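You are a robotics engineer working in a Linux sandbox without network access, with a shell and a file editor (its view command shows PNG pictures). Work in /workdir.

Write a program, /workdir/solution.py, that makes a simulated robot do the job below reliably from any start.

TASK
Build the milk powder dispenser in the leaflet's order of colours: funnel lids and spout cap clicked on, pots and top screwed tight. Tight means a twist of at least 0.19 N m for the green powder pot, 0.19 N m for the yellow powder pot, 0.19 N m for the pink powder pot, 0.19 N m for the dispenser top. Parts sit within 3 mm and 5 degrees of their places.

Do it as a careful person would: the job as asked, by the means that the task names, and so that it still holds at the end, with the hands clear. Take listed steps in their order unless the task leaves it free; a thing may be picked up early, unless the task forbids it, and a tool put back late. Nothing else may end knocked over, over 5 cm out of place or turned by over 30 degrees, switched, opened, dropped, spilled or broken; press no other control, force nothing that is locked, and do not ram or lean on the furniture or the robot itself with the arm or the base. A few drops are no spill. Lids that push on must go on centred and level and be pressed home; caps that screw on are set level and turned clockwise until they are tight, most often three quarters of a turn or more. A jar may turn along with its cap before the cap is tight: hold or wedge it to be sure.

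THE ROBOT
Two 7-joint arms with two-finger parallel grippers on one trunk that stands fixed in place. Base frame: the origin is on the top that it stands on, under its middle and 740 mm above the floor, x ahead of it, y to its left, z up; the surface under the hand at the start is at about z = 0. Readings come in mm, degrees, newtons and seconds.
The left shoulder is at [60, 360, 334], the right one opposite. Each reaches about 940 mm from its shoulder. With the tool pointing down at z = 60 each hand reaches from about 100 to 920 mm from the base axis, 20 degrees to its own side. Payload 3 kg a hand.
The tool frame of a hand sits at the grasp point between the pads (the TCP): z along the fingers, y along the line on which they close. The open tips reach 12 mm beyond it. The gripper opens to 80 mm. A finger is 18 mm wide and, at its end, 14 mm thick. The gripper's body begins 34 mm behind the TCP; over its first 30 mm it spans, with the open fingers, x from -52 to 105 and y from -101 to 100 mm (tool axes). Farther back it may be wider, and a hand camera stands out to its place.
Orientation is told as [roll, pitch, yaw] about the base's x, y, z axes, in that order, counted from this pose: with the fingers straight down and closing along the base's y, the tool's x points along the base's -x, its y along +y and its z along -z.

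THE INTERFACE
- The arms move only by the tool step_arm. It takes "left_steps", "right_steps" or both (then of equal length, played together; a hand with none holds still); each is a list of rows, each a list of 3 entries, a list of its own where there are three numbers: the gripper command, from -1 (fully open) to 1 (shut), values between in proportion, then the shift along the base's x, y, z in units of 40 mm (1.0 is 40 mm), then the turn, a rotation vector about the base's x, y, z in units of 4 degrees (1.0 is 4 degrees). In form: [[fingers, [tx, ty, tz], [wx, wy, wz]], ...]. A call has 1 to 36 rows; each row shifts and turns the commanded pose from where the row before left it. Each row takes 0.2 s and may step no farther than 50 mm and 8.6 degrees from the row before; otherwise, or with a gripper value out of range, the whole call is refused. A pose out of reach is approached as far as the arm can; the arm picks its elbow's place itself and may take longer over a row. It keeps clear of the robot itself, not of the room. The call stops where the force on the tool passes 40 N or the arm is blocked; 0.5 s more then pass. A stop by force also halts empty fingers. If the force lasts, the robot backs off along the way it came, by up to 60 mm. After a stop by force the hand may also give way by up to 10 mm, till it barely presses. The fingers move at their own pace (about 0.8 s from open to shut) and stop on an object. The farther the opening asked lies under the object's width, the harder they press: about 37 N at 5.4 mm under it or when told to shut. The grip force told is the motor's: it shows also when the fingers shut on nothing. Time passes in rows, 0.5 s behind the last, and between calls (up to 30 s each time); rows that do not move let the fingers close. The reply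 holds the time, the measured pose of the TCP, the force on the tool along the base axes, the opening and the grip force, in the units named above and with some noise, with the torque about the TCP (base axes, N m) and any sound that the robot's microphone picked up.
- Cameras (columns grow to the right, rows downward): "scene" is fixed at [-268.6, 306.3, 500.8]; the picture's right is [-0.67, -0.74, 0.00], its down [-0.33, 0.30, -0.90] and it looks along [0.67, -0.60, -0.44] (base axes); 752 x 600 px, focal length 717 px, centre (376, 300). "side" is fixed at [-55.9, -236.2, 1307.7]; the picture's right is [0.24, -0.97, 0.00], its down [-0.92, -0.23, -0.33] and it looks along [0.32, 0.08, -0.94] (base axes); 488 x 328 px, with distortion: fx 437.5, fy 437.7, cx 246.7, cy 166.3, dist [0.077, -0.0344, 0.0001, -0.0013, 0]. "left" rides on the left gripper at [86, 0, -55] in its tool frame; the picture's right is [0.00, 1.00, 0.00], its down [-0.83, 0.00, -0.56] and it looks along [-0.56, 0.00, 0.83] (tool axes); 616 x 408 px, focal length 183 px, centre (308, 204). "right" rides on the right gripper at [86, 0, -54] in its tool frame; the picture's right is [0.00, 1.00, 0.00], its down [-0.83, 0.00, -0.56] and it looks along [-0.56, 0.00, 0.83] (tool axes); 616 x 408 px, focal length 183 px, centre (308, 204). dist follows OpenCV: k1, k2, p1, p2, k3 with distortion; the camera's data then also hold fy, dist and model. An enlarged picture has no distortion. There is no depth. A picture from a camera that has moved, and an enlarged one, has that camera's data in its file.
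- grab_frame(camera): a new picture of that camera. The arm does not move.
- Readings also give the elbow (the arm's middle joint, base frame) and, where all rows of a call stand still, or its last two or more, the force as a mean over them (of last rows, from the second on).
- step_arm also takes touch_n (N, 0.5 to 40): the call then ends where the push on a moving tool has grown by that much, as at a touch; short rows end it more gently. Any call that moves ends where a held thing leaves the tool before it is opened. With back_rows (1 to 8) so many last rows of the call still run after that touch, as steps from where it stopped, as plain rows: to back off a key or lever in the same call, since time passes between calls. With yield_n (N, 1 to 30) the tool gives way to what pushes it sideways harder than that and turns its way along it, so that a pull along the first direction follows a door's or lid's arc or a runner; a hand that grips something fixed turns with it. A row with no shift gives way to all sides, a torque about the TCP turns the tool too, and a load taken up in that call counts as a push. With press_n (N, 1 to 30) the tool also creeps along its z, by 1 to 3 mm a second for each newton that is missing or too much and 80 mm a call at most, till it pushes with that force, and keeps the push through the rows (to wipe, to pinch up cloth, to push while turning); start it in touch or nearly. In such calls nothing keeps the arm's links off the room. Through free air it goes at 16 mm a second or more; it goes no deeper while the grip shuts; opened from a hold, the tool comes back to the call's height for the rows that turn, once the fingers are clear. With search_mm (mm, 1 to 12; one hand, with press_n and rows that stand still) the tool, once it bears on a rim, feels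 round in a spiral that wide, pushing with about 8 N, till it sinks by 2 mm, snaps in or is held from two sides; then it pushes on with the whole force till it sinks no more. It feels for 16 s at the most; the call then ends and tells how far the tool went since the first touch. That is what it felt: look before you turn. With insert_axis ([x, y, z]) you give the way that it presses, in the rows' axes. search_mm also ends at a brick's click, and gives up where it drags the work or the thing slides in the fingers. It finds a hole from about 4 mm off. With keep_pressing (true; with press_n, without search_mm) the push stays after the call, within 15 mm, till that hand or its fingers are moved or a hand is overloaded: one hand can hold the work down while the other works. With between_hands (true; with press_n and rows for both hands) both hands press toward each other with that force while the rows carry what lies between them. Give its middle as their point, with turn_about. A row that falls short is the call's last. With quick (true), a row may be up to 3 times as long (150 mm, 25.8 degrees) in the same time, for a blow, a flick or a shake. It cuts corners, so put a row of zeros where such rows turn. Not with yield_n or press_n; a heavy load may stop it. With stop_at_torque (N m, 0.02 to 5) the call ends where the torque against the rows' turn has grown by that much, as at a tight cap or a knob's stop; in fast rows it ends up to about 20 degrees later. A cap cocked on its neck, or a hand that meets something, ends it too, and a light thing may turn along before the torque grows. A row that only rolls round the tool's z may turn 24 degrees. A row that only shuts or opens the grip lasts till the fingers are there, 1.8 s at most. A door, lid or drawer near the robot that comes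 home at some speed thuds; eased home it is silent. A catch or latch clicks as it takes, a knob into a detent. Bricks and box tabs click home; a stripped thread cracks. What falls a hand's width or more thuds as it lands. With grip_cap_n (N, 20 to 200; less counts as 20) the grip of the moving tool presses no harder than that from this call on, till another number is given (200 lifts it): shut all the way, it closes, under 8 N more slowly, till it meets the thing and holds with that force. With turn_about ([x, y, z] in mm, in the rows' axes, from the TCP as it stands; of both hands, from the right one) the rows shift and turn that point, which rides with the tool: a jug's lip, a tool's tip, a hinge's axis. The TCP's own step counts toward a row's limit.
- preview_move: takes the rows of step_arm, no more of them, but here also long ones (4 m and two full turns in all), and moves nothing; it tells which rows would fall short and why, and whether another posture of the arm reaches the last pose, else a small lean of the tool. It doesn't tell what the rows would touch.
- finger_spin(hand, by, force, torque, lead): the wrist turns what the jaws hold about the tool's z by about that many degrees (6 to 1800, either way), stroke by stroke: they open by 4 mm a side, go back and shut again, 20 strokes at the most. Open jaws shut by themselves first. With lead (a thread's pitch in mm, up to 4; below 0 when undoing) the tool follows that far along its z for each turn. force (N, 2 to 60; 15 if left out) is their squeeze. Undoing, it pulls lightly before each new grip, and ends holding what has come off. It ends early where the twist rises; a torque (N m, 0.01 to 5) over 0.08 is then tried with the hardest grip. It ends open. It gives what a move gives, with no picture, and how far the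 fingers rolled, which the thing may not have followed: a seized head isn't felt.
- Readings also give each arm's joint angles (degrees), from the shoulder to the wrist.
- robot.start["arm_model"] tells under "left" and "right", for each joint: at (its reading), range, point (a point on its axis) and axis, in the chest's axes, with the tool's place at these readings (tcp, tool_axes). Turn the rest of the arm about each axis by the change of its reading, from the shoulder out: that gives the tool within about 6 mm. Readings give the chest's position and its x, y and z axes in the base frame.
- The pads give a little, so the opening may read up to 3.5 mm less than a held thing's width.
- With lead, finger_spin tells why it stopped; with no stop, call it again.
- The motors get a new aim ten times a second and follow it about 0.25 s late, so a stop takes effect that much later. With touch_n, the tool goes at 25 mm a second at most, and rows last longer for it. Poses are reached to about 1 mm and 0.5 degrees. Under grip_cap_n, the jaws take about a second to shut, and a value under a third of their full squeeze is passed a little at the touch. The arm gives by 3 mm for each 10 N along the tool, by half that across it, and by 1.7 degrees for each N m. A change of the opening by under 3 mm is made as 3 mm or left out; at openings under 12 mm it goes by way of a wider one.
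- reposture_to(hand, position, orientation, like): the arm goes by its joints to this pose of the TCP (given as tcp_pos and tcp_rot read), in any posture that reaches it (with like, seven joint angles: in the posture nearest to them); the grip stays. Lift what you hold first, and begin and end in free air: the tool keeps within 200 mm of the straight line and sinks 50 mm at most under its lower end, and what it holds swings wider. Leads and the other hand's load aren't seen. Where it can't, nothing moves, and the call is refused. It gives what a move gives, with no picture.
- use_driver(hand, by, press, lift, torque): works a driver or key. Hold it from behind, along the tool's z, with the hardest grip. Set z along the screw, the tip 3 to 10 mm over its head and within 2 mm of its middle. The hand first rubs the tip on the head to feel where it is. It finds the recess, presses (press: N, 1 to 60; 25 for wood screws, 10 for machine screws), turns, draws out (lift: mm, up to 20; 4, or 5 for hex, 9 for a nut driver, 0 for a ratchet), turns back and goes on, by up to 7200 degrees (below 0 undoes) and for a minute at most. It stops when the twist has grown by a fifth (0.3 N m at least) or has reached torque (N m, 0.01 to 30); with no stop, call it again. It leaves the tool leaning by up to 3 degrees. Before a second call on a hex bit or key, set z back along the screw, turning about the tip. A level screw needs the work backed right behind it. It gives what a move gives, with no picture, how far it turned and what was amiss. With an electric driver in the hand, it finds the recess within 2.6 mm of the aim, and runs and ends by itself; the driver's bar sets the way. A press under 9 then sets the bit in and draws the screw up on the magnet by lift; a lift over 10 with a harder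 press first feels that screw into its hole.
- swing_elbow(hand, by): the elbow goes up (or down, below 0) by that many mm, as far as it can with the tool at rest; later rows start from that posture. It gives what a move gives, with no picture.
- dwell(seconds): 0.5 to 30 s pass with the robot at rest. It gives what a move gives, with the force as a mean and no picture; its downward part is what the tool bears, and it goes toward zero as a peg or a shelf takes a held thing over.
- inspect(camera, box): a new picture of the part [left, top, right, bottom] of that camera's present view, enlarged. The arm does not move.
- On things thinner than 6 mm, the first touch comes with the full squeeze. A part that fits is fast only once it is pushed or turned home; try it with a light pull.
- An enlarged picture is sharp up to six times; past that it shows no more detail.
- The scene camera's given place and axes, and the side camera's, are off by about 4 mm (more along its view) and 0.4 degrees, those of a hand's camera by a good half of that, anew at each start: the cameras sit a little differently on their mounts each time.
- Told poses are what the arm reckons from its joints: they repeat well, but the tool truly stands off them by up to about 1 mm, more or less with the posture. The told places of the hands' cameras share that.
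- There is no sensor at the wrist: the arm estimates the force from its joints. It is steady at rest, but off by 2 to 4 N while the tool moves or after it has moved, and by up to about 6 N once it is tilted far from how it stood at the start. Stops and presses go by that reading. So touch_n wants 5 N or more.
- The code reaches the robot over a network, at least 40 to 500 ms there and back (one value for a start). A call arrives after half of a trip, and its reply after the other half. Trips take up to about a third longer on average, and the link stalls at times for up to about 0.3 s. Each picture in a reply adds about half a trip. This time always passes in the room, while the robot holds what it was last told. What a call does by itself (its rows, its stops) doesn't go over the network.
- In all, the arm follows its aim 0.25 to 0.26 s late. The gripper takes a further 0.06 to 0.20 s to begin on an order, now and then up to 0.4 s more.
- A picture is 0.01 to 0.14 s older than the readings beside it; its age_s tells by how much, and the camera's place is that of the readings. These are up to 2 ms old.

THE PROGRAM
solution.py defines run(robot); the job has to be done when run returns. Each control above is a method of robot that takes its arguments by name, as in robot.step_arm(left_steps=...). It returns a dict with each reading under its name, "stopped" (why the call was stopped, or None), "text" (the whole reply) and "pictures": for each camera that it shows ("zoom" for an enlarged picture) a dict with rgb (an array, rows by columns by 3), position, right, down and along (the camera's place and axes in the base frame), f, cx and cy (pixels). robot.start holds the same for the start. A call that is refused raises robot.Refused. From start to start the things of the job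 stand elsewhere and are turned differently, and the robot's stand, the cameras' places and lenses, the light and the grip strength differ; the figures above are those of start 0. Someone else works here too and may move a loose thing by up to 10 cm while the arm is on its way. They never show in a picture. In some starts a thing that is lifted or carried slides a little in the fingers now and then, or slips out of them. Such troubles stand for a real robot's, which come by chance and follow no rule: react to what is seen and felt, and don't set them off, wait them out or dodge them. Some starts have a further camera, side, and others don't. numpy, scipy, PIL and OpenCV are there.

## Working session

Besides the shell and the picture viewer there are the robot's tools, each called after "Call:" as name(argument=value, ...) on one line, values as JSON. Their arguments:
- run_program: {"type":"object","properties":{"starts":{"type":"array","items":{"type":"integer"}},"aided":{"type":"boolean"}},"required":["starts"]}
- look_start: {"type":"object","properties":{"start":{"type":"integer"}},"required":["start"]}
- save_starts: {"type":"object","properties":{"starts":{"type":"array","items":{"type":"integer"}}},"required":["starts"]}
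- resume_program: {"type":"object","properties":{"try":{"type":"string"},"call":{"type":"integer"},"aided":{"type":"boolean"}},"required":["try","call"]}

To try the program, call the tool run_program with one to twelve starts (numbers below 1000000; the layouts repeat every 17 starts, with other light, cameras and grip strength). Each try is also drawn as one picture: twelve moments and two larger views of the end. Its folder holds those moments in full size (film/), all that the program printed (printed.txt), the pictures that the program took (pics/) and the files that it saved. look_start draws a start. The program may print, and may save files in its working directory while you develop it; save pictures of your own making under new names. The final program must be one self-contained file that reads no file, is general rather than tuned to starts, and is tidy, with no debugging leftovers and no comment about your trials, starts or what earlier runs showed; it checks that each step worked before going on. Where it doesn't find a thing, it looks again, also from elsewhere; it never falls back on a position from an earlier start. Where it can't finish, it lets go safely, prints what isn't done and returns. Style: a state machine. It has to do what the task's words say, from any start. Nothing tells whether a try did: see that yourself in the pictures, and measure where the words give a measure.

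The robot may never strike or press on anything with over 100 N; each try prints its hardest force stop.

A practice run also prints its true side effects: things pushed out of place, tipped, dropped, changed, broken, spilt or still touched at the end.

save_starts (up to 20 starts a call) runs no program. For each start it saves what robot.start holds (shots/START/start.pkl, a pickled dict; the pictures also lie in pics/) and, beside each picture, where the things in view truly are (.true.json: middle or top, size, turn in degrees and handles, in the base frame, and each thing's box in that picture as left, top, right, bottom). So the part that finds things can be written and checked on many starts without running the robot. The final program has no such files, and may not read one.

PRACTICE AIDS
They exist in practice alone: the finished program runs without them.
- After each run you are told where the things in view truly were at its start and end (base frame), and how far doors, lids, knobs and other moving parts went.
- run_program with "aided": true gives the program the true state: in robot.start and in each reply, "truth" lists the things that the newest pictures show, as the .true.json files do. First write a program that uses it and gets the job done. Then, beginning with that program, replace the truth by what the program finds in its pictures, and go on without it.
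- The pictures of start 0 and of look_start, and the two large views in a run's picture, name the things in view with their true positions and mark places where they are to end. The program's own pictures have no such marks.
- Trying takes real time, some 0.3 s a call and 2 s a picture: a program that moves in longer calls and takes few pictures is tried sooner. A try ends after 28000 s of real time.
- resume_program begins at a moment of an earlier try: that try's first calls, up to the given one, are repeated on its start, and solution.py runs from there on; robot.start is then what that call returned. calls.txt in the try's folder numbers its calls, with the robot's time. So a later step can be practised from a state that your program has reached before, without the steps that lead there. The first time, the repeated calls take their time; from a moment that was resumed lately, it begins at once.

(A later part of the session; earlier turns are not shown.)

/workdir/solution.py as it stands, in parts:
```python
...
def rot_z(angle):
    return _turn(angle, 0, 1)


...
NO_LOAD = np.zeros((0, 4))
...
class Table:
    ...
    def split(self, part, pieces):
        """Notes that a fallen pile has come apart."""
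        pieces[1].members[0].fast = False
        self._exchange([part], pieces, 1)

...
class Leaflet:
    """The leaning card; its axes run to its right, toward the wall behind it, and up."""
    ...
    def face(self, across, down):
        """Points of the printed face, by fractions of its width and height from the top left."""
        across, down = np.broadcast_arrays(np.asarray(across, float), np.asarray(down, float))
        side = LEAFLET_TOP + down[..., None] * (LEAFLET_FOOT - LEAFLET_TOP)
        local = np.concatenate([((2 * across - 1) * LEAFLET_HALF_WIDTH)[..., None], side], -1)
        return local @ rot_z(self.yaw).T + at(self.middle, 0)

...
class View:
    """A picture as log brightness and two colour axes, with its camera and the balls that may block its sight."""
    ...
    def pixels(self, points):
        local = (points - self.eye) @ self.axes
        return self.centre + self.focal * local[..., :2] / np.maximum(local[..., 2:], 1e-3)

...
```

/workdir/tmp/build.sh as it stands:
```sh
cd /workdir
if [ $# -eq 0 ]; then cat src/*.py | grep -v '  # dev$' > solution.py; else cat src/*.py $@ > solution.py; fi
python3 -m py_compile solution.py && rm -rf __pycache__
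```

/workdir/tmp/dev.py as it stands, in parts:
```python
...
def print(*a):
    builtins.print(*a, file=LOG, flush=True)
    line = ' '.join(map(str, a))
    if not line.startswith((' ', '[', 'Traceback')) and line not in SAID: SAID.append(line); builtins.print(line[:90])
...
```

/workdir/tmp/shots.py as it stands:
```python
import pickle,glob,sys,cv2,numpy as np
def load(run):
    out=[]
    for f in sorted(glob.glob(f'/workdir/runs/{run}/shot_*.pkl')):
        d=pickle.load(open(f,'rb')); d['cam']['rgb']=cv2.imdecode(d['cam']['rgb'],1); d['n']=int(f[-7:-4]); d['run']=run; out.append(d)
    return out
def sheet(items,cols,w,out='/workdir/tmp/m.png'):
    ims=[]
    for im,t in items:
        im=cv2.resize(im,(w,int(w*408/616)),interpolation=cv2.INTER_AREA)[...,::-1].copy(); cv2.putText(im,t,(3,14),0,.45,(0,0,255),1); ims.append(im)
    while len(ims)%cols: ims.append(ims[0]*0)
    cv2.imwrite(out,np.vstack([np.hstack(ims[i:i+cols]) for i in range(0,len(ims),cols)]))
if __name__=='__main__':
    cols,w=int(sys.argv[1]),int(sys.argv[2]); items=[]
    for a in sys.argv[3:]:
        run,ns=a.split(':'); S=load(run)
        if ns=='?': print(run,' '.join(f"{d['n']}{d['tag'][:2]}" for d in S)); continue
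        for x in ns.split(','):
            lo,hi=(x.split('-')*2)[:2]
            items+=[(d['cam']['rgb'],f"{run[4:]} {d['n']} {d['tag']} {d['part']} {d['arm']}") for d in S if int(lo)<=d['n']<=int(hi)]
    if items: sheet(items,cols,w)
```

```bash
cd /workdir && cp tmp/sol_053.py solution.py && d=$(ls -d runs/056_* | head -1) && cat $d/printed.txt && tail -75 $d/log.txt | cut -c1-230
```

```text
start [443.7 200.5 252.1] 0.0 6.699999999999994
set_on_missed: forced miss with the thread caught
The dispenser is built.
fast True
move reach_down step_arm [383.3 -99.6  24. ] [ 0.1 -0.4  0.9] 80.0 None [] [('blue p', [441.0, 200.0, 26.0], 0, -93.0), ('pink f', [441.0, 200.0, 220.0], 0, 100.0), ('dispen', [378.0, -104.0, 14.0], 0, -161.0)]
move settle step_arm [382.2 -99.5  24.2] [ 0.8 -0.3  0.2] 80.0 None [] [('blue p', [441.0, 200.0, 26.0], 0, -93.0), ('pink f', [441.0, 200.0, 220.0], 0, 100.0), ('dispen', [378.0, -104.0, 14.0], 0, -161.0)]
grip shut step_arm [382.3 -99.6  24.2] [ 0.8 -0.5  0.1] 56.2 None [] [('blue p', [441.0, 200.0, 26.0], 0, -93.0), ('pink f', [441.0, 200.0, 220.0], 0, 100.0), ('dispen', [381.0, -104.0, 14.0], 0, -161.0)]
in_hand check_grip inspect [382.3 -99.6  24.2] [ 0.8 -0.5  0.1] 56.2 None [] [('blue p', [441.0, 200.0, 26.0], 0, -93.0), ('pink f', [441.0, 200.0, 220.0], 0, 100.0), ('dispen', [381.0, -104.0, 14.0], 0, -161.0)]
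grasp run step_arm [381.7 -99.1  84.4] [ 0.2 -0.1 -1.6] 56.2 None [] [('blue p', [441.0, 200.0, 26.0], 0, -93.0), ('pink f', [441.0, 200.0, 220.0], 0, 100.0), ('dispen', [380.0, -104.0, 74.0], 0, -161.0)]
move glide step_arm [487.9 173.2 283.5] [-0.2 -1.4 -2.7] 56.2 None [] [('blue p', [441.0, 200.0, 26.0], 0, -93.0), ('pink f', [441.0, 200.0, 220.0], 0, 100.0), ('dispen', [491.0, 171.0, 274.0], 0, -86.0)]
travel go reposture_to [488.5 174.7 283.2] [-0.1 -1.3 -1.4] 56.2 None [] [('blue p', [441.0, 200.0, 26.0], 0, -93.0), ('pink f', [441.0, 200.0, 220.0], 0, 100.0), ('dispen', [492.0, 172.0, 273.0], 0, -86.0)]
in_hand check_grip inspect [488.5 174.7 283.2] [-0.1 -1.3 -1.4] 56.2 None [] [('blue p', [441.0, 200.0, 26.0], 0, -93.0), ('pink f', [441.0, 200.0, 220.0], 0, 100.0), ('dispen', [492.0, 172.0, 273.0], 0, -86.0)]
measure locate inspect [488.5 174.7 283.2] [-0.1 -1.3 -1.4] 56.2 None [] [('blue p', [441.0, 200.0, 26.0], 0, -93.0), ('pink f', [441.0, 200.0, 220.0], 0, 100.0), ('dispen', [492.0, 172.0, 273.0], 0, -86.0)]
move set_on step_arm [440.9 204.6 270.3] [ 2.  -2.5 -0.3] 56.2 None [] [('blue p', [441.0, 200.0, 26.0], 0, -93.0), ('pink f', [441.0, 200.0, 220.0], 0, 100.0), ('dispen', [445.0, 202.0, 260.0], 1, -86.0)]
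move settle step_arm [440.  205.5 255.1] [0.2 0.3 0.6] 56.2 None [] [('blue p', [441.0, 200.0, 26.0], 0, -93.0), ('pink f', [441.0, 200.0, 220.0], 0, 100.0), ('dispen', [444.0, 203.0, 245.0], 1, -86.0)]
move settle step_arm [440.6 205.1 254.8] [-0.4 -0.6  0.4] 56.2 None [] [('blue p', [441.0, 200.0, 26.0], 0, -93.0), ('pink f', [441.0, 200.0, 220.0], 0, 100.0), ('dispen', [444.0, 202.0, 245.0], 1, -86.0)]
lower set_on step_arm [441.  204.5 248. ] [-0.4 -0.7  1.3] 56.2 stopped in row 10 (left hand): the force on the tool changed by as much as was asked; the commanded pose now lies on the row's line, as far along as the tool got [] [
set_on_missed run step_arm [441.2 205.1 244.7] [-0.4  0.  10.8] 56.2 None [] [('blue p', [441.0, 206.0, 26.0], 0, -145.0), ('pink f', [441.0, 207.0, 220.0], 0, 46.0), ('dispen', [440.0, 201.0, 235.0], 7, -156.0)]
ease set_on_missed step_arm [440.7 205.1 245.1] [ 0.5 -0.7  1.4] 56.2 None [] [('blue p', [441.0, 206.0, 26.0], 0, -145.0), ('pink f', [440.0, 207.0, 220.0], 0, 46.0), ('dispen', [440.0, 201.0, 235.0], 7, -156.0)]
come_clear recover step_arm [440.4 206.3 303.8] [ 0.4 -0.2 -3.4] 56.2 None [] [('blue p', [441.0, 206.0, 26.0], 0, -145.0), ('pink f', [441.0, 206.0, 220.0], 0, 46.0), ('dispen', [440.0, 202.0, 294.0], 6, -156.0)]
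move glide step_arm [454.2 227.5 293.7] [-0.4 -1.5  0. ] 56.2 None [] [('blue p', [441.0, 206.0, 26.0], 0, -145.0), ('pink f', [441.0, 206.0, 220.0], 0, 46.0), ('dispen', [457.0, 225.0, 284.0], 8, -77.0)]
move glide step_arm [465.9 250.8 283. ] [-0.4 -1.9  0.2] 56.2 None [] [('blue p', [441.0, 206.0, 26.0], 0, -145.0), ('pink f', [441.0, 206.0, 220.0], 0, 46.0), ('dispen', [467.0, 253.0, 273.0], 8, 4.0)]
travel go reposture_to [466.3 250.6 283.3] [-0.4 -0.8  0.1] 56.2 None [] [('blue p', [441.0, 206.0, 26.0], 0, -145.0), ('pink f', [441.0, 206.0, 220.0], 0, 46.0), ('dispen', [468.0, 253.0, 273.0], 8, 4.0)]
in_hand check_grip inspect [466.3 250.6 283.3] [-0.4 -0.8  0.1] 56.2 None [] [('blue p', [441.0, 206.0, 26.0], 0, -145.0), ('pink f', [441.0, 206.0, 220.0], 0, 46.0), ('dispen', [468.0, 253.0, 273.0], 8, 4.0)]
measure locate inspect [466.3 250.6 283.3] [-0.4 -0.8  0.1] 56.2 None [] [('blue p', [441.0, 206.0, 26.0], 0, -145.0), ('pink f', [441.0, 206.0, 220.0], 0, 46.0), ('dispen', [468.0, 253.0, 273.0], 8, 4.0)]
move set_on step_arm [435.9 204.  269.7] [ 1.1  1.5 -0.1] 56.2 None [] [('blue p', [441.0, 206.0, 26.0], 0, -145.0), ('pink f', [441.0, 206.0, 220.0], 0, 46.0), ('dispen', [438.0, 208.0, 260.0], 0, 4.0)]
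move settle step_arm [436.1 204.8 255.3] [1.1 0.6 1.1] 56.2 None [] [('blue p', [441.0, 206.0, 26.0], 0, -145.0), ('pink f', [441.0, 206.0, 220.0], 0, 46.0), ('dispen', [438.0, 208.0, 246.0], 0, 4.0)]
lower set_on step_arm [436.5 204.4 245.2] [-0.4  0.5  1.2] 56.2 stopped in row 14 (left hand): the force on the tool changed by as much as was asked; the commanded pose now lies on the row's line, as far along as the tool got [] [
screw set_on_missed step_arm [438.4 204.1 243.6] [ 2.3 -2.  10.4] 56.2 None [] [('blue p', [439.0, 196.0, 26.0], 1, 174.0), ('pink f', [436.0, 199.0, 221.0], 1, 5.0), ('dispen', [436.0, 200.0, 234.0], 1, 179.0)]
ease screw step_arm [437.8 205.8 243.5] [ 0.  -0.9  2. ] 56.2 None [] [('blue p', [435.0, 200.0, 26.0], 0, 174.0), ('pink f', [435.0, 201.0, 220.0], 0, 5.0), ('dispen', [435.0, 201.0, 234.0], 0, 179.0)]
grip let_go step_arm [437.  205.8 242.3] [-0.5  0.1 -0.5] 80.0 None [] [('blue p', [435.0, 199.0, 26.0], 0, 174.0), ('pink f', [435.0, 199.0, 220.0], 0, 5.0), ('dispen', [435.0, 199.0, 234.0], 0, 179.0)]
screw set_on_missed step_arm [437.  205.9 243.8] [-0.6 -0.3 -1.3] 80.0 None [] [('blue p', [435.0, 199.0, 26.0], 0, 174.0), ('pink f', [435.0, 199.0, 220.0], 0, 5.0), ('dispen', [435.0, 199.0, 234.0], 0, 179.0)]
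screw set_on_missed step_arm [437.2 205.7 243.6] [ 0.3 -0.4 -0.9] 80.0 None [] [('blue p', [435.0, 199.0, 26.0], 0, 174.0), ('pink f', [435.0, 199.0, 220.0], 0, 5.0), ('dispen', [435.0, 199.0, 234.0], 0, 179.0)]
grip shut step_arm [437.3 205.7 243.6] [ 0.  -0.3 -0.9] 56.5 None [] [('blue p', [435.0, 200.0, 26.0], 0, 174.0), ('pink f', [434.0, 200.0, 220.0], 0, 5.0), ('dispen', [434.0, 200.0, 234.0], 0, 179.0)]
screw set_on_missed step_arm [438.9 205.7 241.9] [-2.7 -0.8 12.9] 56.5 None [] [('blue p', [432.0, 203.0, 27.0], 3, 163.0), ('pink f', [441.0, 209.0, 221.0], 3, -6.0), ('dispen', [442.0, 210.0, 233.0], 3, -6.0)]
ease screw step_arm [438.1 207.2 242.1] [-0.3 -1.6  3.8] 56.5 None [] [('blue p', [433.0, 204.0, 27.0], 3, 163.0), ('pink f', [441.0, 211.0, 221.0], 3, -6.0), ('dispen', [441.0, 211.0, 233.0], 3, -6.0)]
grip let_go step_arm [437.9 207.2 242.1] [ 0.6 -0.8 -1.3] 80.0 None [] [('blue p', [431.0, 203.0, 26.0], 1, 163.0), ('pink f', [429.0, 201.0, 221.0], 1, -6.0), ('dispen', [428.0, 201.0, 233.0], 1, -6.0)]
screw set_on_missed step_arm [437.9 207.1 240.3] [-0.3 -0.5 -1.4] 80.0 None [] [('blue p', [432.0, 203.0, 26.0], 0, 163.0), ('pink f', [432.0, 203.0, 220.0], 0, -6.0), ('dispen', [432.0, 203.0, 232.0], 0, -6.0)]
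grip shut step_arm [437.8 207.2 240.3] [-0.5 -0.2 -1.2] 57.0 None [] [('blue p', [432.0, 203.0, 26.0], 1, 163.0), ('pink f', [434.0, 201.0, 221.0], 1, -6.0), ('dispen', [434.0, 201.0, 232.0], 1, -6.0)]
screw set_on_missed step_arm [440.3 207.9 238.4] [-2.   0.2 13.4] 56.9 None [] [('blue p', [444.0, 212.0, 26.0], 0, 96.0), ('pink f', [444.0, 213.0, 220.0], 0, -77.0), ('dispen', [444.0, 213.0, 231.0], 0, 169.0)]
ease screw step_arm [439.4 208.2 238.6] [0.  0.  2.8] 56.9 None [] [('blue p', [444.0, 212.0, 26.0], 0, 96.0), ('pink f', [443.0, 213.0, 220.0], 1, -77.0), ('dispen', [443.0, 213.0, 231.0], 1, 169.0)]
grip let_go step_arm [439.3 208.4 237.4] [0.1 0.  1.5] 80.0 None [] [('blue p', [444.0, 212.0, 26.0], 0, 96.0), ('pink f', [444.0, 212.0, 220.0], 0, -77.0), ('dispen', [444.0, 212.0, 231.0], 0, 169.0)]
screw set_on_missed step_arm [439.4 208.4 240.5] [ 0.1  0.6 -0.8] 80.0 None [] [('blue p', [444.0, 212.0, 26.0], 0, 96.0), ('pink f', [444.0, 212.0, 220.0], 0, -77.0), ('dispen', [444.0, 212.0, 231.0], 0, 169.0)]
screw set_on_missed step_arm [439.1 208.8 240.4] [ 1.7 -0.2 -1.1] 80.0 None [] [('blue p', [444.0, 212.0, 26.0], 0, 96.0), ('pink f', [444.0, 212.0, 220.0], 0, -77.0), ('dispen', [444.0, 212.0, 231.0], 0, 169.0)]
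grip shut step_arm [438.9 208.5 240.5] [ 0.9 -0.2 -0.5] 56.9 None [] [('blue p', [444.0, 212.0, 26.0], 0, 96.0), ('pink f', [442.0, 213.0, 221.0], 1, -77.0), ('dispen', [442.0, 213.0, 231.0], 1, 169.0)]
screw set_on_missed step_arm [440.8 209.  240.1] [-0.6 -0.3 11.5] 56.9 None [] [('blue p', [444.0, 212.0, 26.0], 0, 96.0), ('pink f', [444.0, 213.0, 220.0], 1, -77.0), ('dispen', [444.0, 213.0, 231.0], 1, 169.0)]
screw set_on_missed step_arm [442.4 209.7 239.5] [ 0.3 -2.6 18.6] 56.9 None [] [('blue p', [439.0, 203.0, 26.0], 0, 2.0), ('pink f', [439.0, 204.0, 220.0], 0, 107.0), ('dispen', [439.0, 204.0, 230.0], 0, -16.0)]
ease screw step_arm [441.  210.5 239.8] [ 1.4 -1.7  2.1] 56.9 None [] [('blue p', [437.0, 205.0, 26.0], 0, 1.0), ('pink f', [437.0, 205.0, 220.0], 0, 106.0), ('dispen', [437.0, 205.0, 231.0], 0, -16.0)]
grip let_go step_arm [440.8 211.  238.3] [ 0.2 -1.   0.4] 80.0 None [] [('blue p', [437.0, 205.0, 26.0], 0, 1.0), ('pink f', [437.0, 205.0, 220.0], 0, 106.0), ('dispen', [437.0, 205.0, 231.0], 0, -16.0)]
screw set_on_missed step_arm [440.7 210.9 239.6] [ 0.7 -1.3  0.1] 80.0 None [] [('blue p', [437.0, 205.0, 26.0], 0, 1.0), ('pink f', [437.0, 205.0, 220.0], 0, 106.0), ('dispen', [437.0, 205.0, 231.0], 0, -16.0)]
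bring_holder tighten step_arm [440.4 211.2 239.6] [ 1.2 -0.3 -0.7] 80.0 None [] [('blue p', [437.0, 205.0, 26.0], 0, 1.0), ('pink f', [437.0, 205.0, 220.0], 0, 106.0), ('dispen', [437.0, 205.0, 231.0], 0, -16.0)]
reposture reposture reposture_to [440.5 211.4 239.4] [ 1.3 -0.6 -0.8] 80.0 None [] [('blue p', [437.0, 205.0, 26.0], 0, 1.0), ('pink f', [437.0, 205.0, 220.0], 0, 106.0), ('dispen', [437.0, 205.0, 231.0], 0, -16.0)]
reposture reposture reposture_to [440.5 211.3 239.4] [ 1.2 -0.6 -0.9] 80.0 None [] [('blue p', [437.0, 205.0, 26.0], 0, 1.0), ('pink f', [437.0, 205.0, 220.0], 0, 106.0), ('dispen', [437.0, 205.0, 231.0], 0, -16.0)]
reposture reposture reposture_to [440.5 211.3 239.4] [ 1.4 -0.3 -0.8] 80.0 None [] [('blue p', [437.0, 205.0, 26.0], 0, 1.0), ('pink f', [437.0, 205.0, 220.0], 0, 106.0), ('dispen', [437.0, 205.0, 231.0], 0, -16.0)]
reposture reposture reposture_to [440.5 211.1 239.4] [ 1.2 -0.4 -0.8] 80.0 None [] [('blue p', [437.0, 205.0, 26.0], 0, 1.0), ('pink f', [437.0, 205.0, 220.0], 0, 106.0), ('dispen', [437.0, 205.0, 231.0], 0, -16.0)]
travel bring_holder reposture_to [440.3 211.6 239.7] [ 0.9 -1.2  0. ] 80.0 None [] [('blue p', [437.0, 205.0, 26.0], 0, 1.0), ('pink f', [437.0, 205.0, 220.0], 0, 106.0), ('dispen', [437.0, 205.0, 231.0], 0, -16.0)]
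travel bring_holder reposture_to [440.4 211.1 239.6] [ 1.  -1.5  0.1] 80.0 None [] [('blue p', [437.0, 205.0, 26.0], 0, 1.0), ('pink f', [437.0, 205.0, 220.0], 0, 106.0), ('dispen', [437.0, 205.0, 231.0], 0, -16.0)]
grip shut step_arm [440.3 211.1 240.2] [ 0.5 -0.1 -0.3] 56.9 None [] [('blue p', [438.0, 205.0, 26.0], 1, 1.0), ('pink f', [441.0, 205.0, 221.0], 1, 106.0), ('dispen', [441.0, 205.0, 231.0], 1, -16.0)]
move tighten step_arm [440.3 211.1 240.2] [ 0.5 -0.4 -0.1] 56.9 None [] [('blue p', [438.0, 205.0, 26.0], 1, 1.0), ('pink f', [441.0, 205.0, 221.0], 1, 106.0), ('dispen', [441.0, 205.0, 231.0], 1, -16.0)]
move tighten step_arm [440.7 211.9 240.2] [ 2.2  1.5 -0.5] 56.9 None [] [('blue p', [438.0, 205.0, 26.0], 1, 1.0), ('pink f', [441.0, 206.0, 221.0], 1, 107.0), ('dispen', [442.0, 206.0, 231.0], 1, -16.0)]
move settle step_arm [440.9 212.  240.3] [ 1.7  1.7 -0.4] 56.9 None [] [('blue p', [438.0, 205.0, 26.0], 1, 1.0), ('pink f', [441.0, 206.0, 221.0], 1, 107.0), ('dispen', [442.0, 206.0, 231.0], 1, -16.0)]
move settle step_arm [440.7 212.5 240.5] [1.  3.1 0.3] 56.9 None [] [('blue p', [437.0, 206.0, 27.0], 1, 1.0), ('pink f', [441.0, 207.0, 221.0], 1, 106.0), ('dispen', [441.0, 207.0, 231.0], 1, -16.0)]
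move settle step_arm [440.8 212.5 240.5] [1.  3.3 0.2] 56.9 None [] [('blue p', [438.0, 206.0, 27.0], 1, 1.0), ('pink f', [441.0, 207.0, 221.0], 1, 106.0), ('dispen', [441.0, 207.0, 231.0], 1, -16.0)]
grip shut step_arm [440.5 212.4 240.7] [1.  5.7 0.5] 56.9 None [] [('blue p', [437.0, 207.0, 27.0], 1, 1.0), ('pink f', [441.0, 207.0, 221.0], 1, 107.0), ('dispen', [441.0, 207.0, 232.0], 1, -16.0)]
grip shut step_arm [440.5 212.4 240.7] [1.4 5.9 0.8] 56.9 None [] [('blue p', [437.0, 207.0, 27.0], 1, 1.0), ('pink f', [441.0, 207.0, 221.0], 1, 107.0), ('dispen', [441.0, 207.0, 232.0], 1, -16.0)]
tighten run step_arm [440.7 212.5 240.6] [0.7 5.3 0. ] 56.9 None [] [('blue p', [437.0, 207.0, 27.0], 1, 1.0), ('pink f', [441.0, 207.0, 221.0], 1, 106.0), ('dispen', [441.0, 207.0, 232.0], 1, -17.0)]
tighten run step_arm [440.9 212.7 240.5] [0.7 4.5 1. ] 56.9 None [] [('blue p', [437.0, 208.0, 27.0], 1, 1.0), ('pink f', [441.0, 207.0, 221.0], 1, 106.0), ('dispen', [441.0, 207.0, 231.0], 1, -19.0)]
tighten run step_arm [441.3 212.5 240.5] [-0.5  2.8  1.9] 56.9 None [] [('blue p', [437.0, 207.0, 27.0], 1, 1.0), ('pink f', [441.0, 207.0, 221.0], 1, 106.0), ('dispen', [442.0, 207.0, 231.0], 1, -21.0)]
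grip release_hold step_arm [441.1 211.5 240.2] [1.2 3.  0.7] 56.9 None [] [('blue p', [437.0, 208.0, 26.0], 1, -1.0), ('pink f', [441.0, 206.0, 221.0], 1, 104.0), ('dispen', [441.0, 206.0, 231.0], 1, -22.0)]
move release_hold step_arm [440.7 211.1 240.2] [-0.1  1.   0.2] 56.9 None [] [('blue p', [437.0, 207.0, 26.0], 1, -1.0), ('pink f', [441.0, 205.0, 221.0], 1, 104.0), ('dispen', [441.0, 205.0, 231.0], 1, -22.0)]
move release_hold step_arm [440.8 211.1 240.2] [-0.1  1.2  0.1] 56.9 None [] [('blue p', [437.0, 207.0, 26.0], 1, -1.0), ('pink f', [441.0, 205.0, 221.0], 1, 104.0), ('dispen', [441.0, 205.0, 231.0], 1, -22.0)]
grip let_go step_arm [440.8 211.1 240.1] [-0.1  0.9 -0.1] 80.0 None [] [('blue p', [437.0, 208.0, 26.0], 0, 0.0), ('pink f', [437.0, 208.0, 220.0], 0, 105.0), ('dispen', [437.0, 208.0, 231.0], 0, -22.0)]
withdraw run step_arm [440.5 211.3 300.4] [ 0.1 -0.6 -1.5] 80.0 None [] [('blue p', [437.0, 208.0, 26.0], 0, 0.0), ('pink f', [437.0, 208.0, 220.0], 0, 105.0), ('dispen', [437.0, 208.0, 231.0], 0, -22.0)]
measure locate inspect [440.5 211.3 300.4] [ 0.1 -0.6 -1.5] 80.0 None [] [('blue p', [437.0, 208.0, 26.0], 0, 0.0), ('pink f', [437.0, 208.0, 220.0], 0, 105.0), ('dispen', [437.0, 208.0, 231.0], 0, -22.0)]
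travel <genexpr> reposture_to [440.6 211.1 299.9] [ 0.1 -0.8 -1.7] 80.0 None [] [('blue p', [437.0, 208.0, 26.0], 0, 0.0), ('pink f', [437.0, 208.0, 220.0], 0, 105.0), ('dispen', [437.0, 208.0, 231.0], 0, -22.0)]
reposture travel reposture_to [440.6 211.1 299.9] [ 0.2 -0.8 -1.4] 80.0 None [] [('blue p', [437.0, 208.0, 26.0], 0, 0.0), ('pink f', [437.0, 208.0, 220.0], 0, 105.0), ('dispen', [437.0, 208.0, 231.0], 0, -22.0)]
reposture travel reposture_to [440.6 211.  299.9] [ 0.2 -0.7 -1.3] 80.0 None [] [('blue p', [437.0, 208.0, 26.0], 0, 0.0), ('pink f', [437.0, 208.0, 220.0], 0, 105.0), ('dispen', [437.0, 208.0, 231.0], 0, -22.0)]
travel <genexpr> reposture_to [558.3 205.5 560.1] [ 0.9 -0.9 -0.7] 80.0 None [] [('blue p', [437.0, 208.0, 26.0], 0, 0.0), ('pink f', [437.0, 208.0, 220.0], 0, 105.0), ('dispen', [437.0, 208.0, 231.0], 0, -22.0)]
travel <genexpr> reposture_to [455.4 215.9 599.7] [ 0.8  0.2 -1.1] 80.0 None [] [('blue p', [437.0, 208.0, 26.0], 0, 0.0), ('pink f', [437.0, 208.0, 220.0], 0, 105.0), ('dispen', [437.0, 208.0, 231.0], 0, -22.0)]
```

```bash
cd /workdir && sh tmp/build.sh && cmp solution.py tmp/sol_fix.py && diff tmp/sol_053.py solution.py; grep -c "# dev\|open(\|pickle" solution.py
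```

```text
1442c1442,1444
<     """The best fit among all ways in which a part can lie in line with a point. Plain poses go before odd ones."""
---
>     """The best fit among all ways in which a part can lie in line with a point. Plain poses go before odd ones.
> 
>     A white part that lies open side up is grey inside, so there a sharp outline makes up for the colour."""
1455c1457,1458
<     return best_fit(kind, [fit for fit in fits if fit.share > 0.6] or [Fit(at(point, 0), UP, 0.0)])
---
>     shaded = [fit for fit in fits if part.colour == "white" and fit.up[2] < -0.98 and fit.quality > 0.6 and fit.share > 0.3]
>     return best_fit(kind, [fit for fit in fits if fit.share > 0.6] + shaded or [Fit(at(point, 0), UP, 0.0)])
1675a1679,1686
>     def sees_hanging(self, arm, seat):
>         """Whether the stack is seen to hang from the part in the hand."""
>         grip = self.table.grip
>         foot = arm.pos + arm.axes @ grip.foot - (seat.foot + grip.part.kind.lands) * UP
>         pieces = [(part.kind.profile, part.foot) for part in self.table.stack[-4:]]
>         view = self.view(arm, foot + (seat.foot - POT.height / 2) * UP, 70.0)
>         return fit_outline(view, pieces, foot, np.eye(3), (4, 4, 6, 0)).quality > GOOD_FIT
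> 
1713c1724
< TRIES = 15
---
> TRIES, SEARCHES = 15, 2
1735a1747
>         self.vain_searches = 0
1926a1939
>         self.vain_searches += all(part.fallen and not part.glimpses for part in self.table.lost())
1959c1972
<         if self.rounds[self.done] > 8 * TRIES:
---
>         if self.rounds[self.done] > 8 * TRIES or self.vain_searches >= SEARCHES:
2133c2146,2148
<         """Sets the part on the stack. After a miss it aims a little to one side."""
---
>         """Sets the part on the stack. After a miss it aims a little to one side.
> 
>         A part that seemed to miss may have caught its thread and lifted the stack; then both go back down."""
2138c2153,2154
<         if not self.eyes.locate(arm, seat) or norm(seat.xy - planned) > 12:
---
>         stands = self.eyes.locate(arm, seat) and norm(seat.xy - planned) <= 12
>         if not stands and not (part.kind.screws and self.misses[part] and self.eyes.sees_hanging(arm, seat)):
2150c2166
<         if above > 3.0:
---
>         if stands and above > 3.0:
0
```

Call:
run_program(starts=[139,140,141,142,143,144])

```text
start 139: the program ran to its end; ended at 412 s after 293 calls; force stops 0; side effects: none; picture: runs/057_start139/film.png
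truly, at the start (base frame, mm): blue powder pot middle [489.0, -266.0, 26.0], turned 75.0 degrees; blue funnel lid middle [229.0, 159.0, 12.0], turned 69.0 degrees; green powder pot middle [620.0, -551.0, 26.0], turned -151.0 degrees; green funnel lid middle [327.0, -251.0, 12.0], turned -62.0 degrees; yellow powder pot middle [127.0, -212.0, 26.0], turned 155.0 degrees; yellow funnel lid middle [201.0, -96.0, 12.0], turned -152.0 degrees; pink powder pot middle [424.0, -356.0, 26.0], turned 19.0 degrees; pink funnel lid middle [490.0, -472.0, 12.0], turned 84.0 degrees; spout cap middle [418.0, -178.0, 6.0], turned -39.0 degrees; dispenser top middle [142.0, 5.0, 14.0], turned -92.0 degrees; dispenser leaflet middle [536.0, -5.0, 133.0], turned -43.0 degrees
truly, at the end (base frame, mm): blue powder pot middle [492.0, -265.0, 26.0], turned -17.0 degrees; blue funnel lid middle [492.0, -265.0, 58.0], turned -28.0 degrees; green powder pot middle [492.0, -265.0, 80.0], turned 127.0 degrees; green funnel lid middle [492.0, -265.0, 112.0], turned -47.0 degrees; yellow powder pot middle [260.0, -20.0, 26.0], turned 114.0 degrees; yellow funnel lid middle [201.0, -96.0, 12.0], turned -152.0 degrees; pink powder pot middle [424.0, -356.0, 26.0], turned 19.0 degrees; pink funnel lid middle [490.0, -472.0, 12.0], turned 84.0 degrees; spout cap middle [418.0, -178.0, 6.0], turned -39.0 degrees; dispenser top middle [142.0, 5.0, 14.0], turned -92.0 degrees
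grasp: the fingers met something over the yellow powder pot
approach: there is no free way for the arm
approach: there is no free way for the arm
approach: there is no free way for the arm
approach: there is no free way for the arm
approach: there is no free way for the arm
approach: there is no free way for the arm
approach: there is no free way for the arm
approach: there is no free way for the arm
approach: there is no free way for the arm
approach: there is no free way for the arm
approach: there is no free way for the arm
approach: there is no free way for the arm
approach: there is no free way for the arm
approach: there is no free way for the arm
approach: there is no free way for the arm
Not done: yellow powder pot, yellow funnel lid, pink powder pot, pink funnel lid, spout cap, dispenser top

start 140: the program ran to its end; ended at 1144 s after 673 calls; force stops 0; side effects: none; picture: runs/057_start140/film.png
truly, at the start (base frame, mm): blue powder pot middle [41.0, -168.0, 26.0], turned 31.0 degrees; blue funnel lid middle [332.0, -184.0, 12.0], turned -180.0 degrees; green powder pot middle [290.0, -345.0, 26.0], turned -118.0 degrees; green funnel lid middle [130.0, -45.0, 12.0], turned 75.0 degrees; yellow powder pot middle [207.0, 217.0, 26.0], turned -27.0 degrees; yellow funnel lid middle [528.0, 117.0, 12.0], turned 130.0 degrees; pink powder pot middle [309.0, -97.0, 26.0], turned 115.0 degrees; pink funnel lid middle [231.0, -232.0, 12.0], turned -124.0 degrees; spout cap middle [415.0, -194.0, 6.0], turned -113.0 degrees; dispenser top middle [175.0, 49.0, 14.0], turned 106.0 degrees; dispenser leaflet middle [587.0, -245.0, 133.0], turned -87.0 degrees
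truly, at the end (base frame, mm): blue powder pot middle [384.0, 3.0, 26.0], turned -103.0 degrees; blue funnel lid middle [384.0, 3.0, 58.0], turned -135.0 degrees; green powder pot middle [384.0, 3.0, 80.0], turned -120.0 degrees; green funnel lid middle [384.0, 3.0, 112.0], turned -167.0 degrees; yellow powder pot middle [384.0, 3.0, 134.0], turned 6.0 degrees; yellow funnel lid middle [384.0, 3.0, 166.0], turned 29.0 degrees; pink powder pot middle [384.0, 3.0, 188.0], turned -30.0 degrees; pink funnel lid middle [384.0, 3.0, 220.0], turned -107.0 degrees; spout cap middle [384.0, 3.0, 232.0], turned 135.0 degrees; dispenser top middle [384.0, 3.0, 231.0], turned -115.0 degrees; dispenser leaflet middle [587.0, -245.0, 133.0], turned -87.0 degrees
grasp: the left hand was stopped: stopped in row 4 (left hand): the held thing left the tool; the commanded pose is now the measured one
carry: the right hand was stopped: stopped in row 6 (right hand): the held thing left the tool; the commanded pose is now the measured one
carry: the left hand was stopped: stopped in row 5 (left hand): the held thing left the tool; the commanded pose is now the measured one
carry: the right hand was stopped: stopped in row 25 (right hand): the held thing left the tool; the commanded pose is now the measured one
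turn_over: the left fingers shut to 0.0 mm, not 18.5
The dispenser is built.

start 141: the program ran to its end; ended at 1100 s after 562 calls; force stops 0; side effects: none; picture: runs/057_start141/film.png
truly, at the start (base frame, mm): blue powder pot middle [283.0, -322.0, 26.0], turned 49.0 degrees; blue funnel lid middle [167.0, -243.0, 12.0], turned 141.0 degrees; green powder pot middle [627.0, -363.0, 26.0], turned -107.0 degrees; green funnel lid middle [419.0, -248.0, 12.0], turned 138.0 degrees; yellow powder pot middle [142.0, 113.0, 26.0], turned -106.0 degrees; yellow funnel lid middle [169.0, -23.0, 12.0], turned 89.0 degrees; pink powder pot middle [401.0, -87.0, 26.0], turned -154.0 degrees; pink funnel lid middle [580.0, -263.0, 12.0], turned -61.0 degrees; spout cap middle [273.0, -108.0, 6.0], turned -106.0 degrees; dispenser top middle [321.0, -209.0, 14.0], turned -58.0 degrees; dispenser leaflet middle [493.0, 57.0, 133.0], turned -42.0 degrees
truly, at the end (base frame, mm): blue powder pot middle [277.0, -16.0, 26.0], turned 75.0 degrees; blue funnel lid middle [277.0, -16.0, 58.0], turned 141.0 degrees; green powder pot middle [277.0, -16.0, 80.0], turned -119.0 degrees; green funnel lid middle [277.0, -16.0, 112.0], turned 103.0 degrees; yellow powder pot middle [277.0, -16.0, 134.0], turned 71.0 degrees; yellow funnel lid middle [277.0, -16.0, 166.0], turned 63.0 degrees; pink powder pot middle [277.0, -16.0, 188.0], turned 149.0 degrees; pink funnel lid middle [277.0, -16.0, 220.0], turned -134.0 degrees; spout cap middle [277.0, -16.0, 232.0], turned 166.0 degrees; dispenser top middle [277.0, -16.0, 231.0], turned 158.0 degrees; dispenser leaflet middle [493.0, 57.0, 133.0], turned -42.0 degrees
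The dispenser is built.

start 142: the program ran to its end; ended at 958 s after 595 calls; force stops 1, the hardest at 40 N; side effects: none; picture: runs/057_start142/film.png
truly, at the start (base frame, mm): blue powder pot middle [346.0, -264.0, 26.0], turned 62.0 degrees; blue funnel lid middle [188.0, -156.0, 12.0], turned 41.0 degrees; green powder pot middle [437.0, -442.0, 26.0], turned -85.0 degrees; green funnel lid middle [292.0, -352.0, 12.0], turned -123.0 degrees; yellow powder pot middle [192.0, 84.0, 26.0], turned -165.0 degrees; yellow funnel lid middle [62.0, 180.0, 12.0], turned 125.0 degrees; pink powder pot middle [519.0, -294.0, 26.0], turned -1.0 degrees; pink funnel lid middle [645.0, -478.0, 12.0], turned -131.0 degrees; spout cap middle [264.0, -170.0, 6.0], turned 132.0 degrees; dispenser top middle [407.0, -172.0, 14.0], turned 86.0 degrees; dispenser leaflet middle [527.0, 7.0, 133.0], turned -44.0 degrees
truly, at the end (base frame, mm): blue powder pot middle [299.0, -57.0, 26.0], turned -11.0 degrees; blue funnel lid middle [299.0, -57.0, 58.0], turned 75.0 degrees; green powder pot middle [299.0, -57.0, 80.0], turned 159.0 degrees; green funnel lid middle [299.0, -57.0, 112.0], turned 83.0 degrees; yellow powder pot middle [299.0, -57.0, 134.0], turned 50.0 degrees; yellow funnel lid middle [299.0, -57.0, 166.0], turned -153.0 degrees; pink powder pot middle [299.0, -57.0, 188.0], turned -159.0 degrees; pink funnel lid middle [299.0, -57.0, 220.0], turned -151.0 degrees; spout cap middle [299.0, -57.0, 232.0], turned 82.0 degrees; dispenser top middle [299.0, -57.0, 231.0], turned -83.0 degrees; dispenser leaflet middle [559.0, -37.0, 133.0], turned -46.0 degrees
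tighten: the left arm did not arrive: stopped (left hand): the arm was blocked (arm near the robot's body); the commanded pose is now the measured one
approach: the left arm did not arrive: stopped (left hand): the force on the tool passed its limit at 40 N (the readings are from after the stop); the commanded pose is now the measured one
The dispenser is built.

start 143: the program ran to its end; ended at 972 s after 552 calls; force stops 0; side effects: none; picture: runs/057_start143/film.png
truly, at the start (base frame, mm): blue powder pot middle [240.0, -269.0, 26.0], turned -34.0 degrees; blue funnel lid middle [-114.0, 136.0, 12.0], turned 19.0 degrees; green powder pot middle [502.0, -185.0, 26.0], turned -9.0 degrees; green funnel lid middle [416.0, -331.0, 12.0], turned -6.0 degrees; yellow powder pot middle [152.0, 68.0, 26.0], turned 128.0 degrees; yellow funnel lid middle [300.0, -128.0, 12.0], turned 20.0 degrees; pink powder pot middle [299.0, -1.0, 26.0], turned -32.0 degrees; pink funnel lid middle [352.0, -207.0, 12.0], turned 136.0 degrees; spout cap middle [93.0, -202.0, 6.0], turned -15.0 degrees; dispenser top middle [194.0, -167.0, 14.0], turned 136.0 degrees; dispenser leaflet middle [592.0, 14.0, 133.0], turned -37.0 degrees
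truly, at the end (base frame, mm): blue powder pot middle [399.0, -99.0, 26.0], turned 35.0 degrees; blue funnel lid middle [399.0, -99.0, 58.0], turned -173.0 degrees; green powder pot middle [399.0, -99.0, 80.0], turned -52.0 degrees; green funnel lid middle [399.0, -99.0, 112.0], turned 147.0 degrees; yellow powder pot middle [399.0, -99.0, 134.0], turned -170.0 degrees; yellow funnel lid middle [399.0, -99.0, 166.0], turned 151.0 degrees; pink powder pot middle [399.0, -99.0, 188.0], turned 41.0 degrees; pink funnel lid middle [399.0, -99.0, 220.0], turned 113.0 degrees; spout cap middle [399.0, -99.0, 232.0], turned -98.0 degrees; dispenser top middle [399.0, -99.0, 231.0], turned -22.0 degrees
The dispenser is built.

start 144: the program ran to its end; ended at 777 s after 494 calls; force stops 0; side effects: none; picture: runs/057_start144/film.png
truly, at the start (base frame, mm): blue powder pot middle [428.0, -190.0, 26.0], turned 136.0 degrees; blue funnel lid middle [123.0, 44.0, 12.0], turned 137.0 degrees; green powder pot middle [658.0, -294.0, 26.0], turned -72.0 degrees; green funnel lid middle [563.0, -376.0, 12.0], turned -155.0 degrees; yellow powder pot middle [41.0, 188.0, 26.0], turned -40.0 degrees; yellow funnel lid middle [223.0, -57.0, 12.0], turned 120.0 degrees; pink powder pot middle [342.0, -34.0, 26.0], turned 88.0 degrees; pink funnel lid middle [314.0, -164.0, 12.0], turned -87.0 degrees; spout cap middle [280.0, 124.0, 6.0], turned -98.0 degrees; dispenser top middle [122.0, -193.0, 14.0], turned -140.0 degrees; dispenser leaflet middle [560.0, 71.0, 133.0], turned -47.0 degrees
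truly, at the end (base frame, mm): blue powder pot middle [502.0, -162.0, 26.0], turned -152.0 degrees; blue funnel lid middle [502.0, -162.0, 58.0], turned -42.0 degrees; green powder pot middle [502.0, -162.0, 80.0], turned -114.0 degrees; green funnel lid middle [502.0, -163.0, 112.0], turned -53.0 degrees; yellow powder pot middle [502.0, -163.0, 134.0], turned -44.0 degrees; yellow funnel lid middle [502.0, -163.0, 166.0], turned -77.0 degrees; pink powder pot middle [502.0, -163.0, 189.0], turned 102.0 degrees; pink funnel lid middle [502.0, -163.0, 221.0], turned -175.0 degrees; spout cap middle [502.0, -163.0, 233.0], turned 92.0 degrees; dispenser top middle [502.0, -163.0, 231.0], turned 144.0 degrees; dispenser leaflet middle [560.0, 71.0, 133.0], turned -47.0 degrees
The dispenser is built.
```

```bash
cd /workdir && for d in runs/057_*; do echo "$d $(stat -c %y $d/printed.txt | cut -c12-19)"; done; tail -32 runs/057_start139/calls.txt | awk '{printf "%s:%s:%s  ", $1,$2,$4}'; python3 -c "print(((559-527)**2+(7+37)**2)**.5)"
```

```text
runs/057_start139 20:16:14
runs/057_start140 20:39:23
runs/057_start141 20:35:07
runs/057_start142 20:34:05
runs/057_start143 20:33:42
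runs/057_start144 20:26:37
262:374.0:reposture_to  263:374.9:reposture_to  264:377.6:reposture_to  265:378.6:reposture_to  266:379.5:reposture_to  267:380.5:reposture_to  268:381.5:reposture_to  269:382.4:reposture_to  270:385.0:reposture_to  271:386.0:reposture_to  272:387.0:reposture_to  273:387.9:reposture_to  274:388.9:reposture_to  275:389.9:reposture_to  276:392.2:reposture_to  277:393.3:reposture_to  278:394.3:reposture_to  279:395.2:reposture_to  280:396.2:reposture_to  281:397.1:reposture_to  282:399.7:reposture_to  283:400.6:reposture_to  284:401.6:reposture_to  285:402.5:reposture_to  286:403.5:reposture_to  287:404.5:reposture_to  288:407.1:reposture_to  289:408.0:reposture_to  290:408.9:reposture_to  291:409.9:reposture_to  292:410.8:reposture_to  293:411.7:reposture_to  54.405882034941776
```

View /workdir/runs/057_start139/film.png

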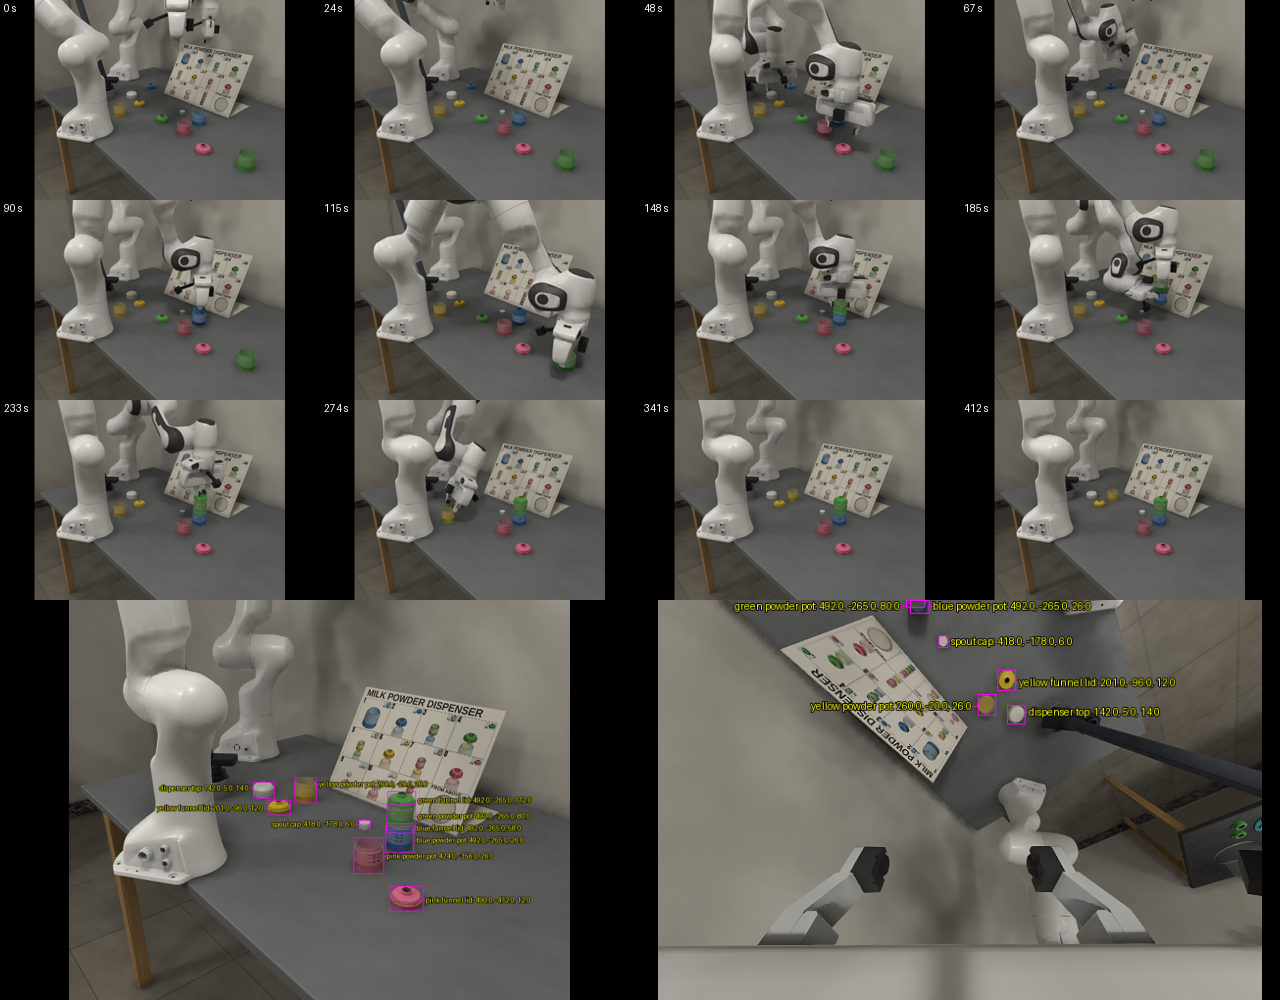

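View /workdir/runs/057_start142/film.png

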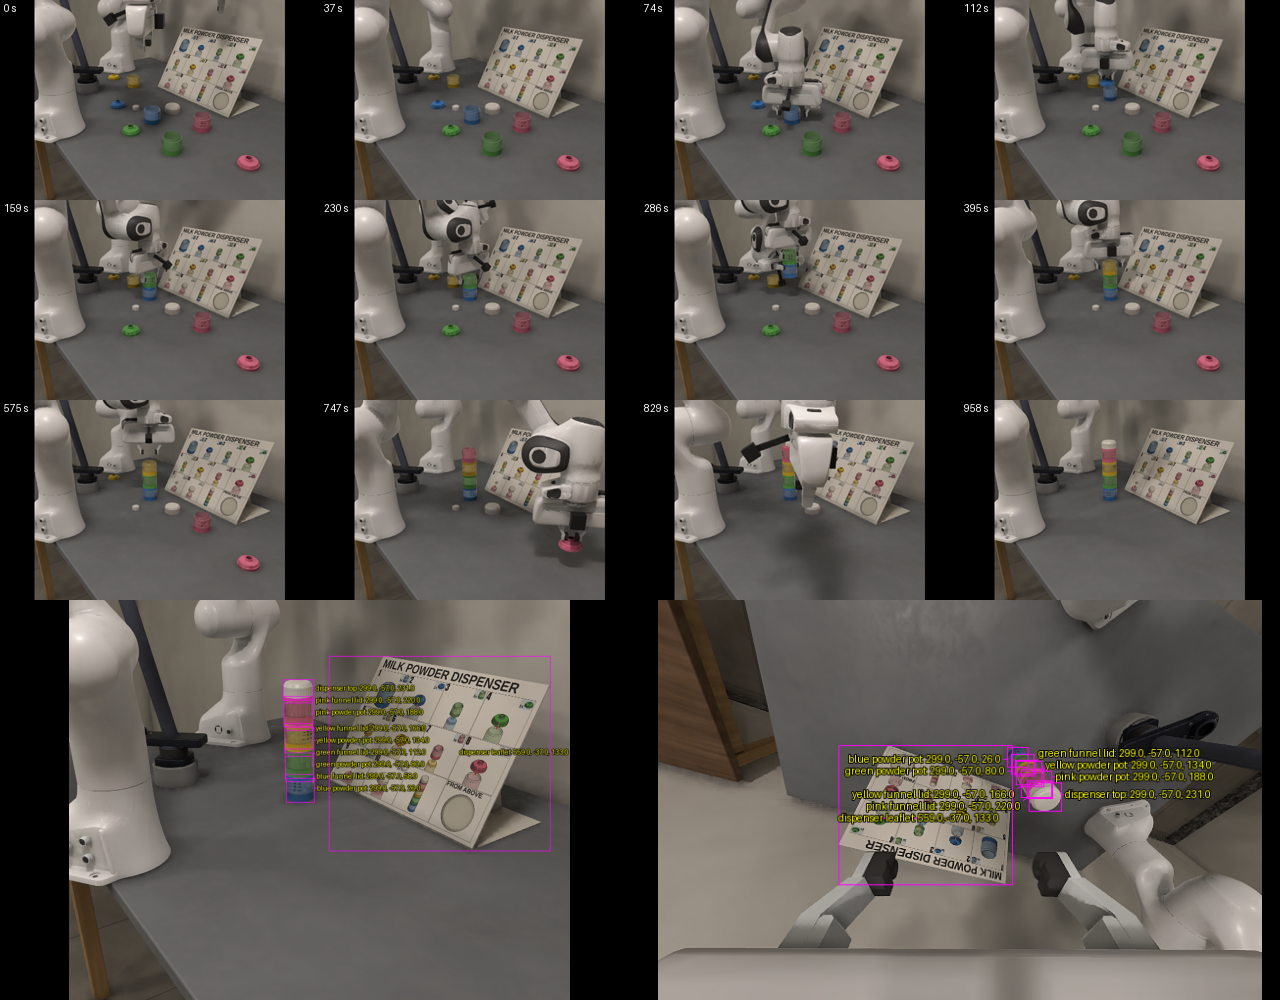

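```bash
cd /workdir && awk '$2>380 && $2<600 {printf "%s:%s:%s ", $1,$2,substr($4,1,4)}' runs/057_start142/calls.txt; echo; python3 - <<'EOF'
import json, sys, glob, os, cv2, numpy as np, importlib.util
spec = importlib.util.spec_from_file_location('S', '/workdir/solution.py'); S = importlib.util.module_from_spec(spec); sys.modules['S'] = S; spec.loader.exec_module(S)
from S import *
sys.path.insert(0, '/workdir/tmp')
from shots import sheet
items = []
for f in sorted(glob.glob('/workdir/runs/057_start142/pics/*_[lr][ei]*t.png'), key=lambda f: int(os.path.basename(f).split('_')[0])):
    n = int(os.path.basename(f).split('_')[0])
    if not 150 < n < 520: continue
    c = json.load(open(f[:-3] + 'json')); c['rgb'] = cv2.imread(f)[..., ::-1].copy()
    v = View(c, np.array(c['position']), NO_LOAD)
    for mid, yaw, col in (((527, 7), -44, (255, 0, 0)), ((559, -37), -46, (0, 255, 0))):
        l = Leaflet(np.array(mid, float) - 11 * rot_z(yaw)[:2, 1], yaw); e = np.linspace(0, 1, 30)
        for a, d in ((e, 0), (e, 1), (0, e), (1, e)):
            for p in v.pixels(l.face(a, d)):
                if np.abs(p).max() < 3000: cv2.circle(c['rgb'], tuple(int(x) for x in p), 2, col, -1)
    items.append((c['rgb'], os.path.basename(f)[:-4]))
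sheet(items, 4, 380)
EOF
```

```text
250:380.5:step 251:381.4:step 252:382.2:step 253:383.0:step 254:385.9:step 255:391.4:step 256:393.0:step 257:394.0:step 258:394.8:step 259:397.4:step 260:398.9:step 261:404.3:step 262:405.9:step 263:407.1:step 264:408.0:step 265:410.6:step 266:412.3:step 267:413.7:step 268:419.1:step 269:420.7:step 270:421.9:step 271:423.1:step 272:426.1:step 273:442.5:repo 274:443.8:repo 275:444.9:repo 276:446.1:repo 277:447.3:repo 278:448.9:repo 279:450.5:repo 280:451.9:repo 281:466.8:repo 282:469.1:repo 283:471.5:repo 284:473.6:repo 285:475.3:step 286:475.4:insp 287:476.9:step 288:477.0:insp 289:479.1:step 290:481.1:step 291:481.9:step 292:482.7:step 293:483.5:step 294:485.2:step 295:486.1:step 296:486.9:step 297:487.7:step 298:488.5:step 299:489.3:step 300:490.1:step 301:491.0:step 302:491.8:step 303:492.8:step 304:494.6:step 305:496.2:step 306:497.4:step 307:500.5:step 308:501.7:step 309:502.9:step 310:503.0:insp 311:505.0:step 312:506.2:step 313:544.2:repo 314:545.9:repo 315:547.5:repo 316:549.1:repo 317:550.9:repo 318:552.5:repo 319:554.1:repo 320:555.3:repo 321:557.7:repo 322:569.8:repo 323:571.1:repo 324:572.6:repo 325:574.5:repo 326:576.5:repo 327:578.2:repo 328:580.0:repo 329:581.7:repo 330:581.8:grab 331:582.0:insp 332:583.4:step 333:584.6:step 334:586.5:step 335:586.6:insp 336:588.4:step 337:591.2:step 338:592.4:repo 339:593.6:repo 340:596.0:step 341:597.1:repo 342:597.2:insp 343:597.6:insp 344:599.4:step 
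```

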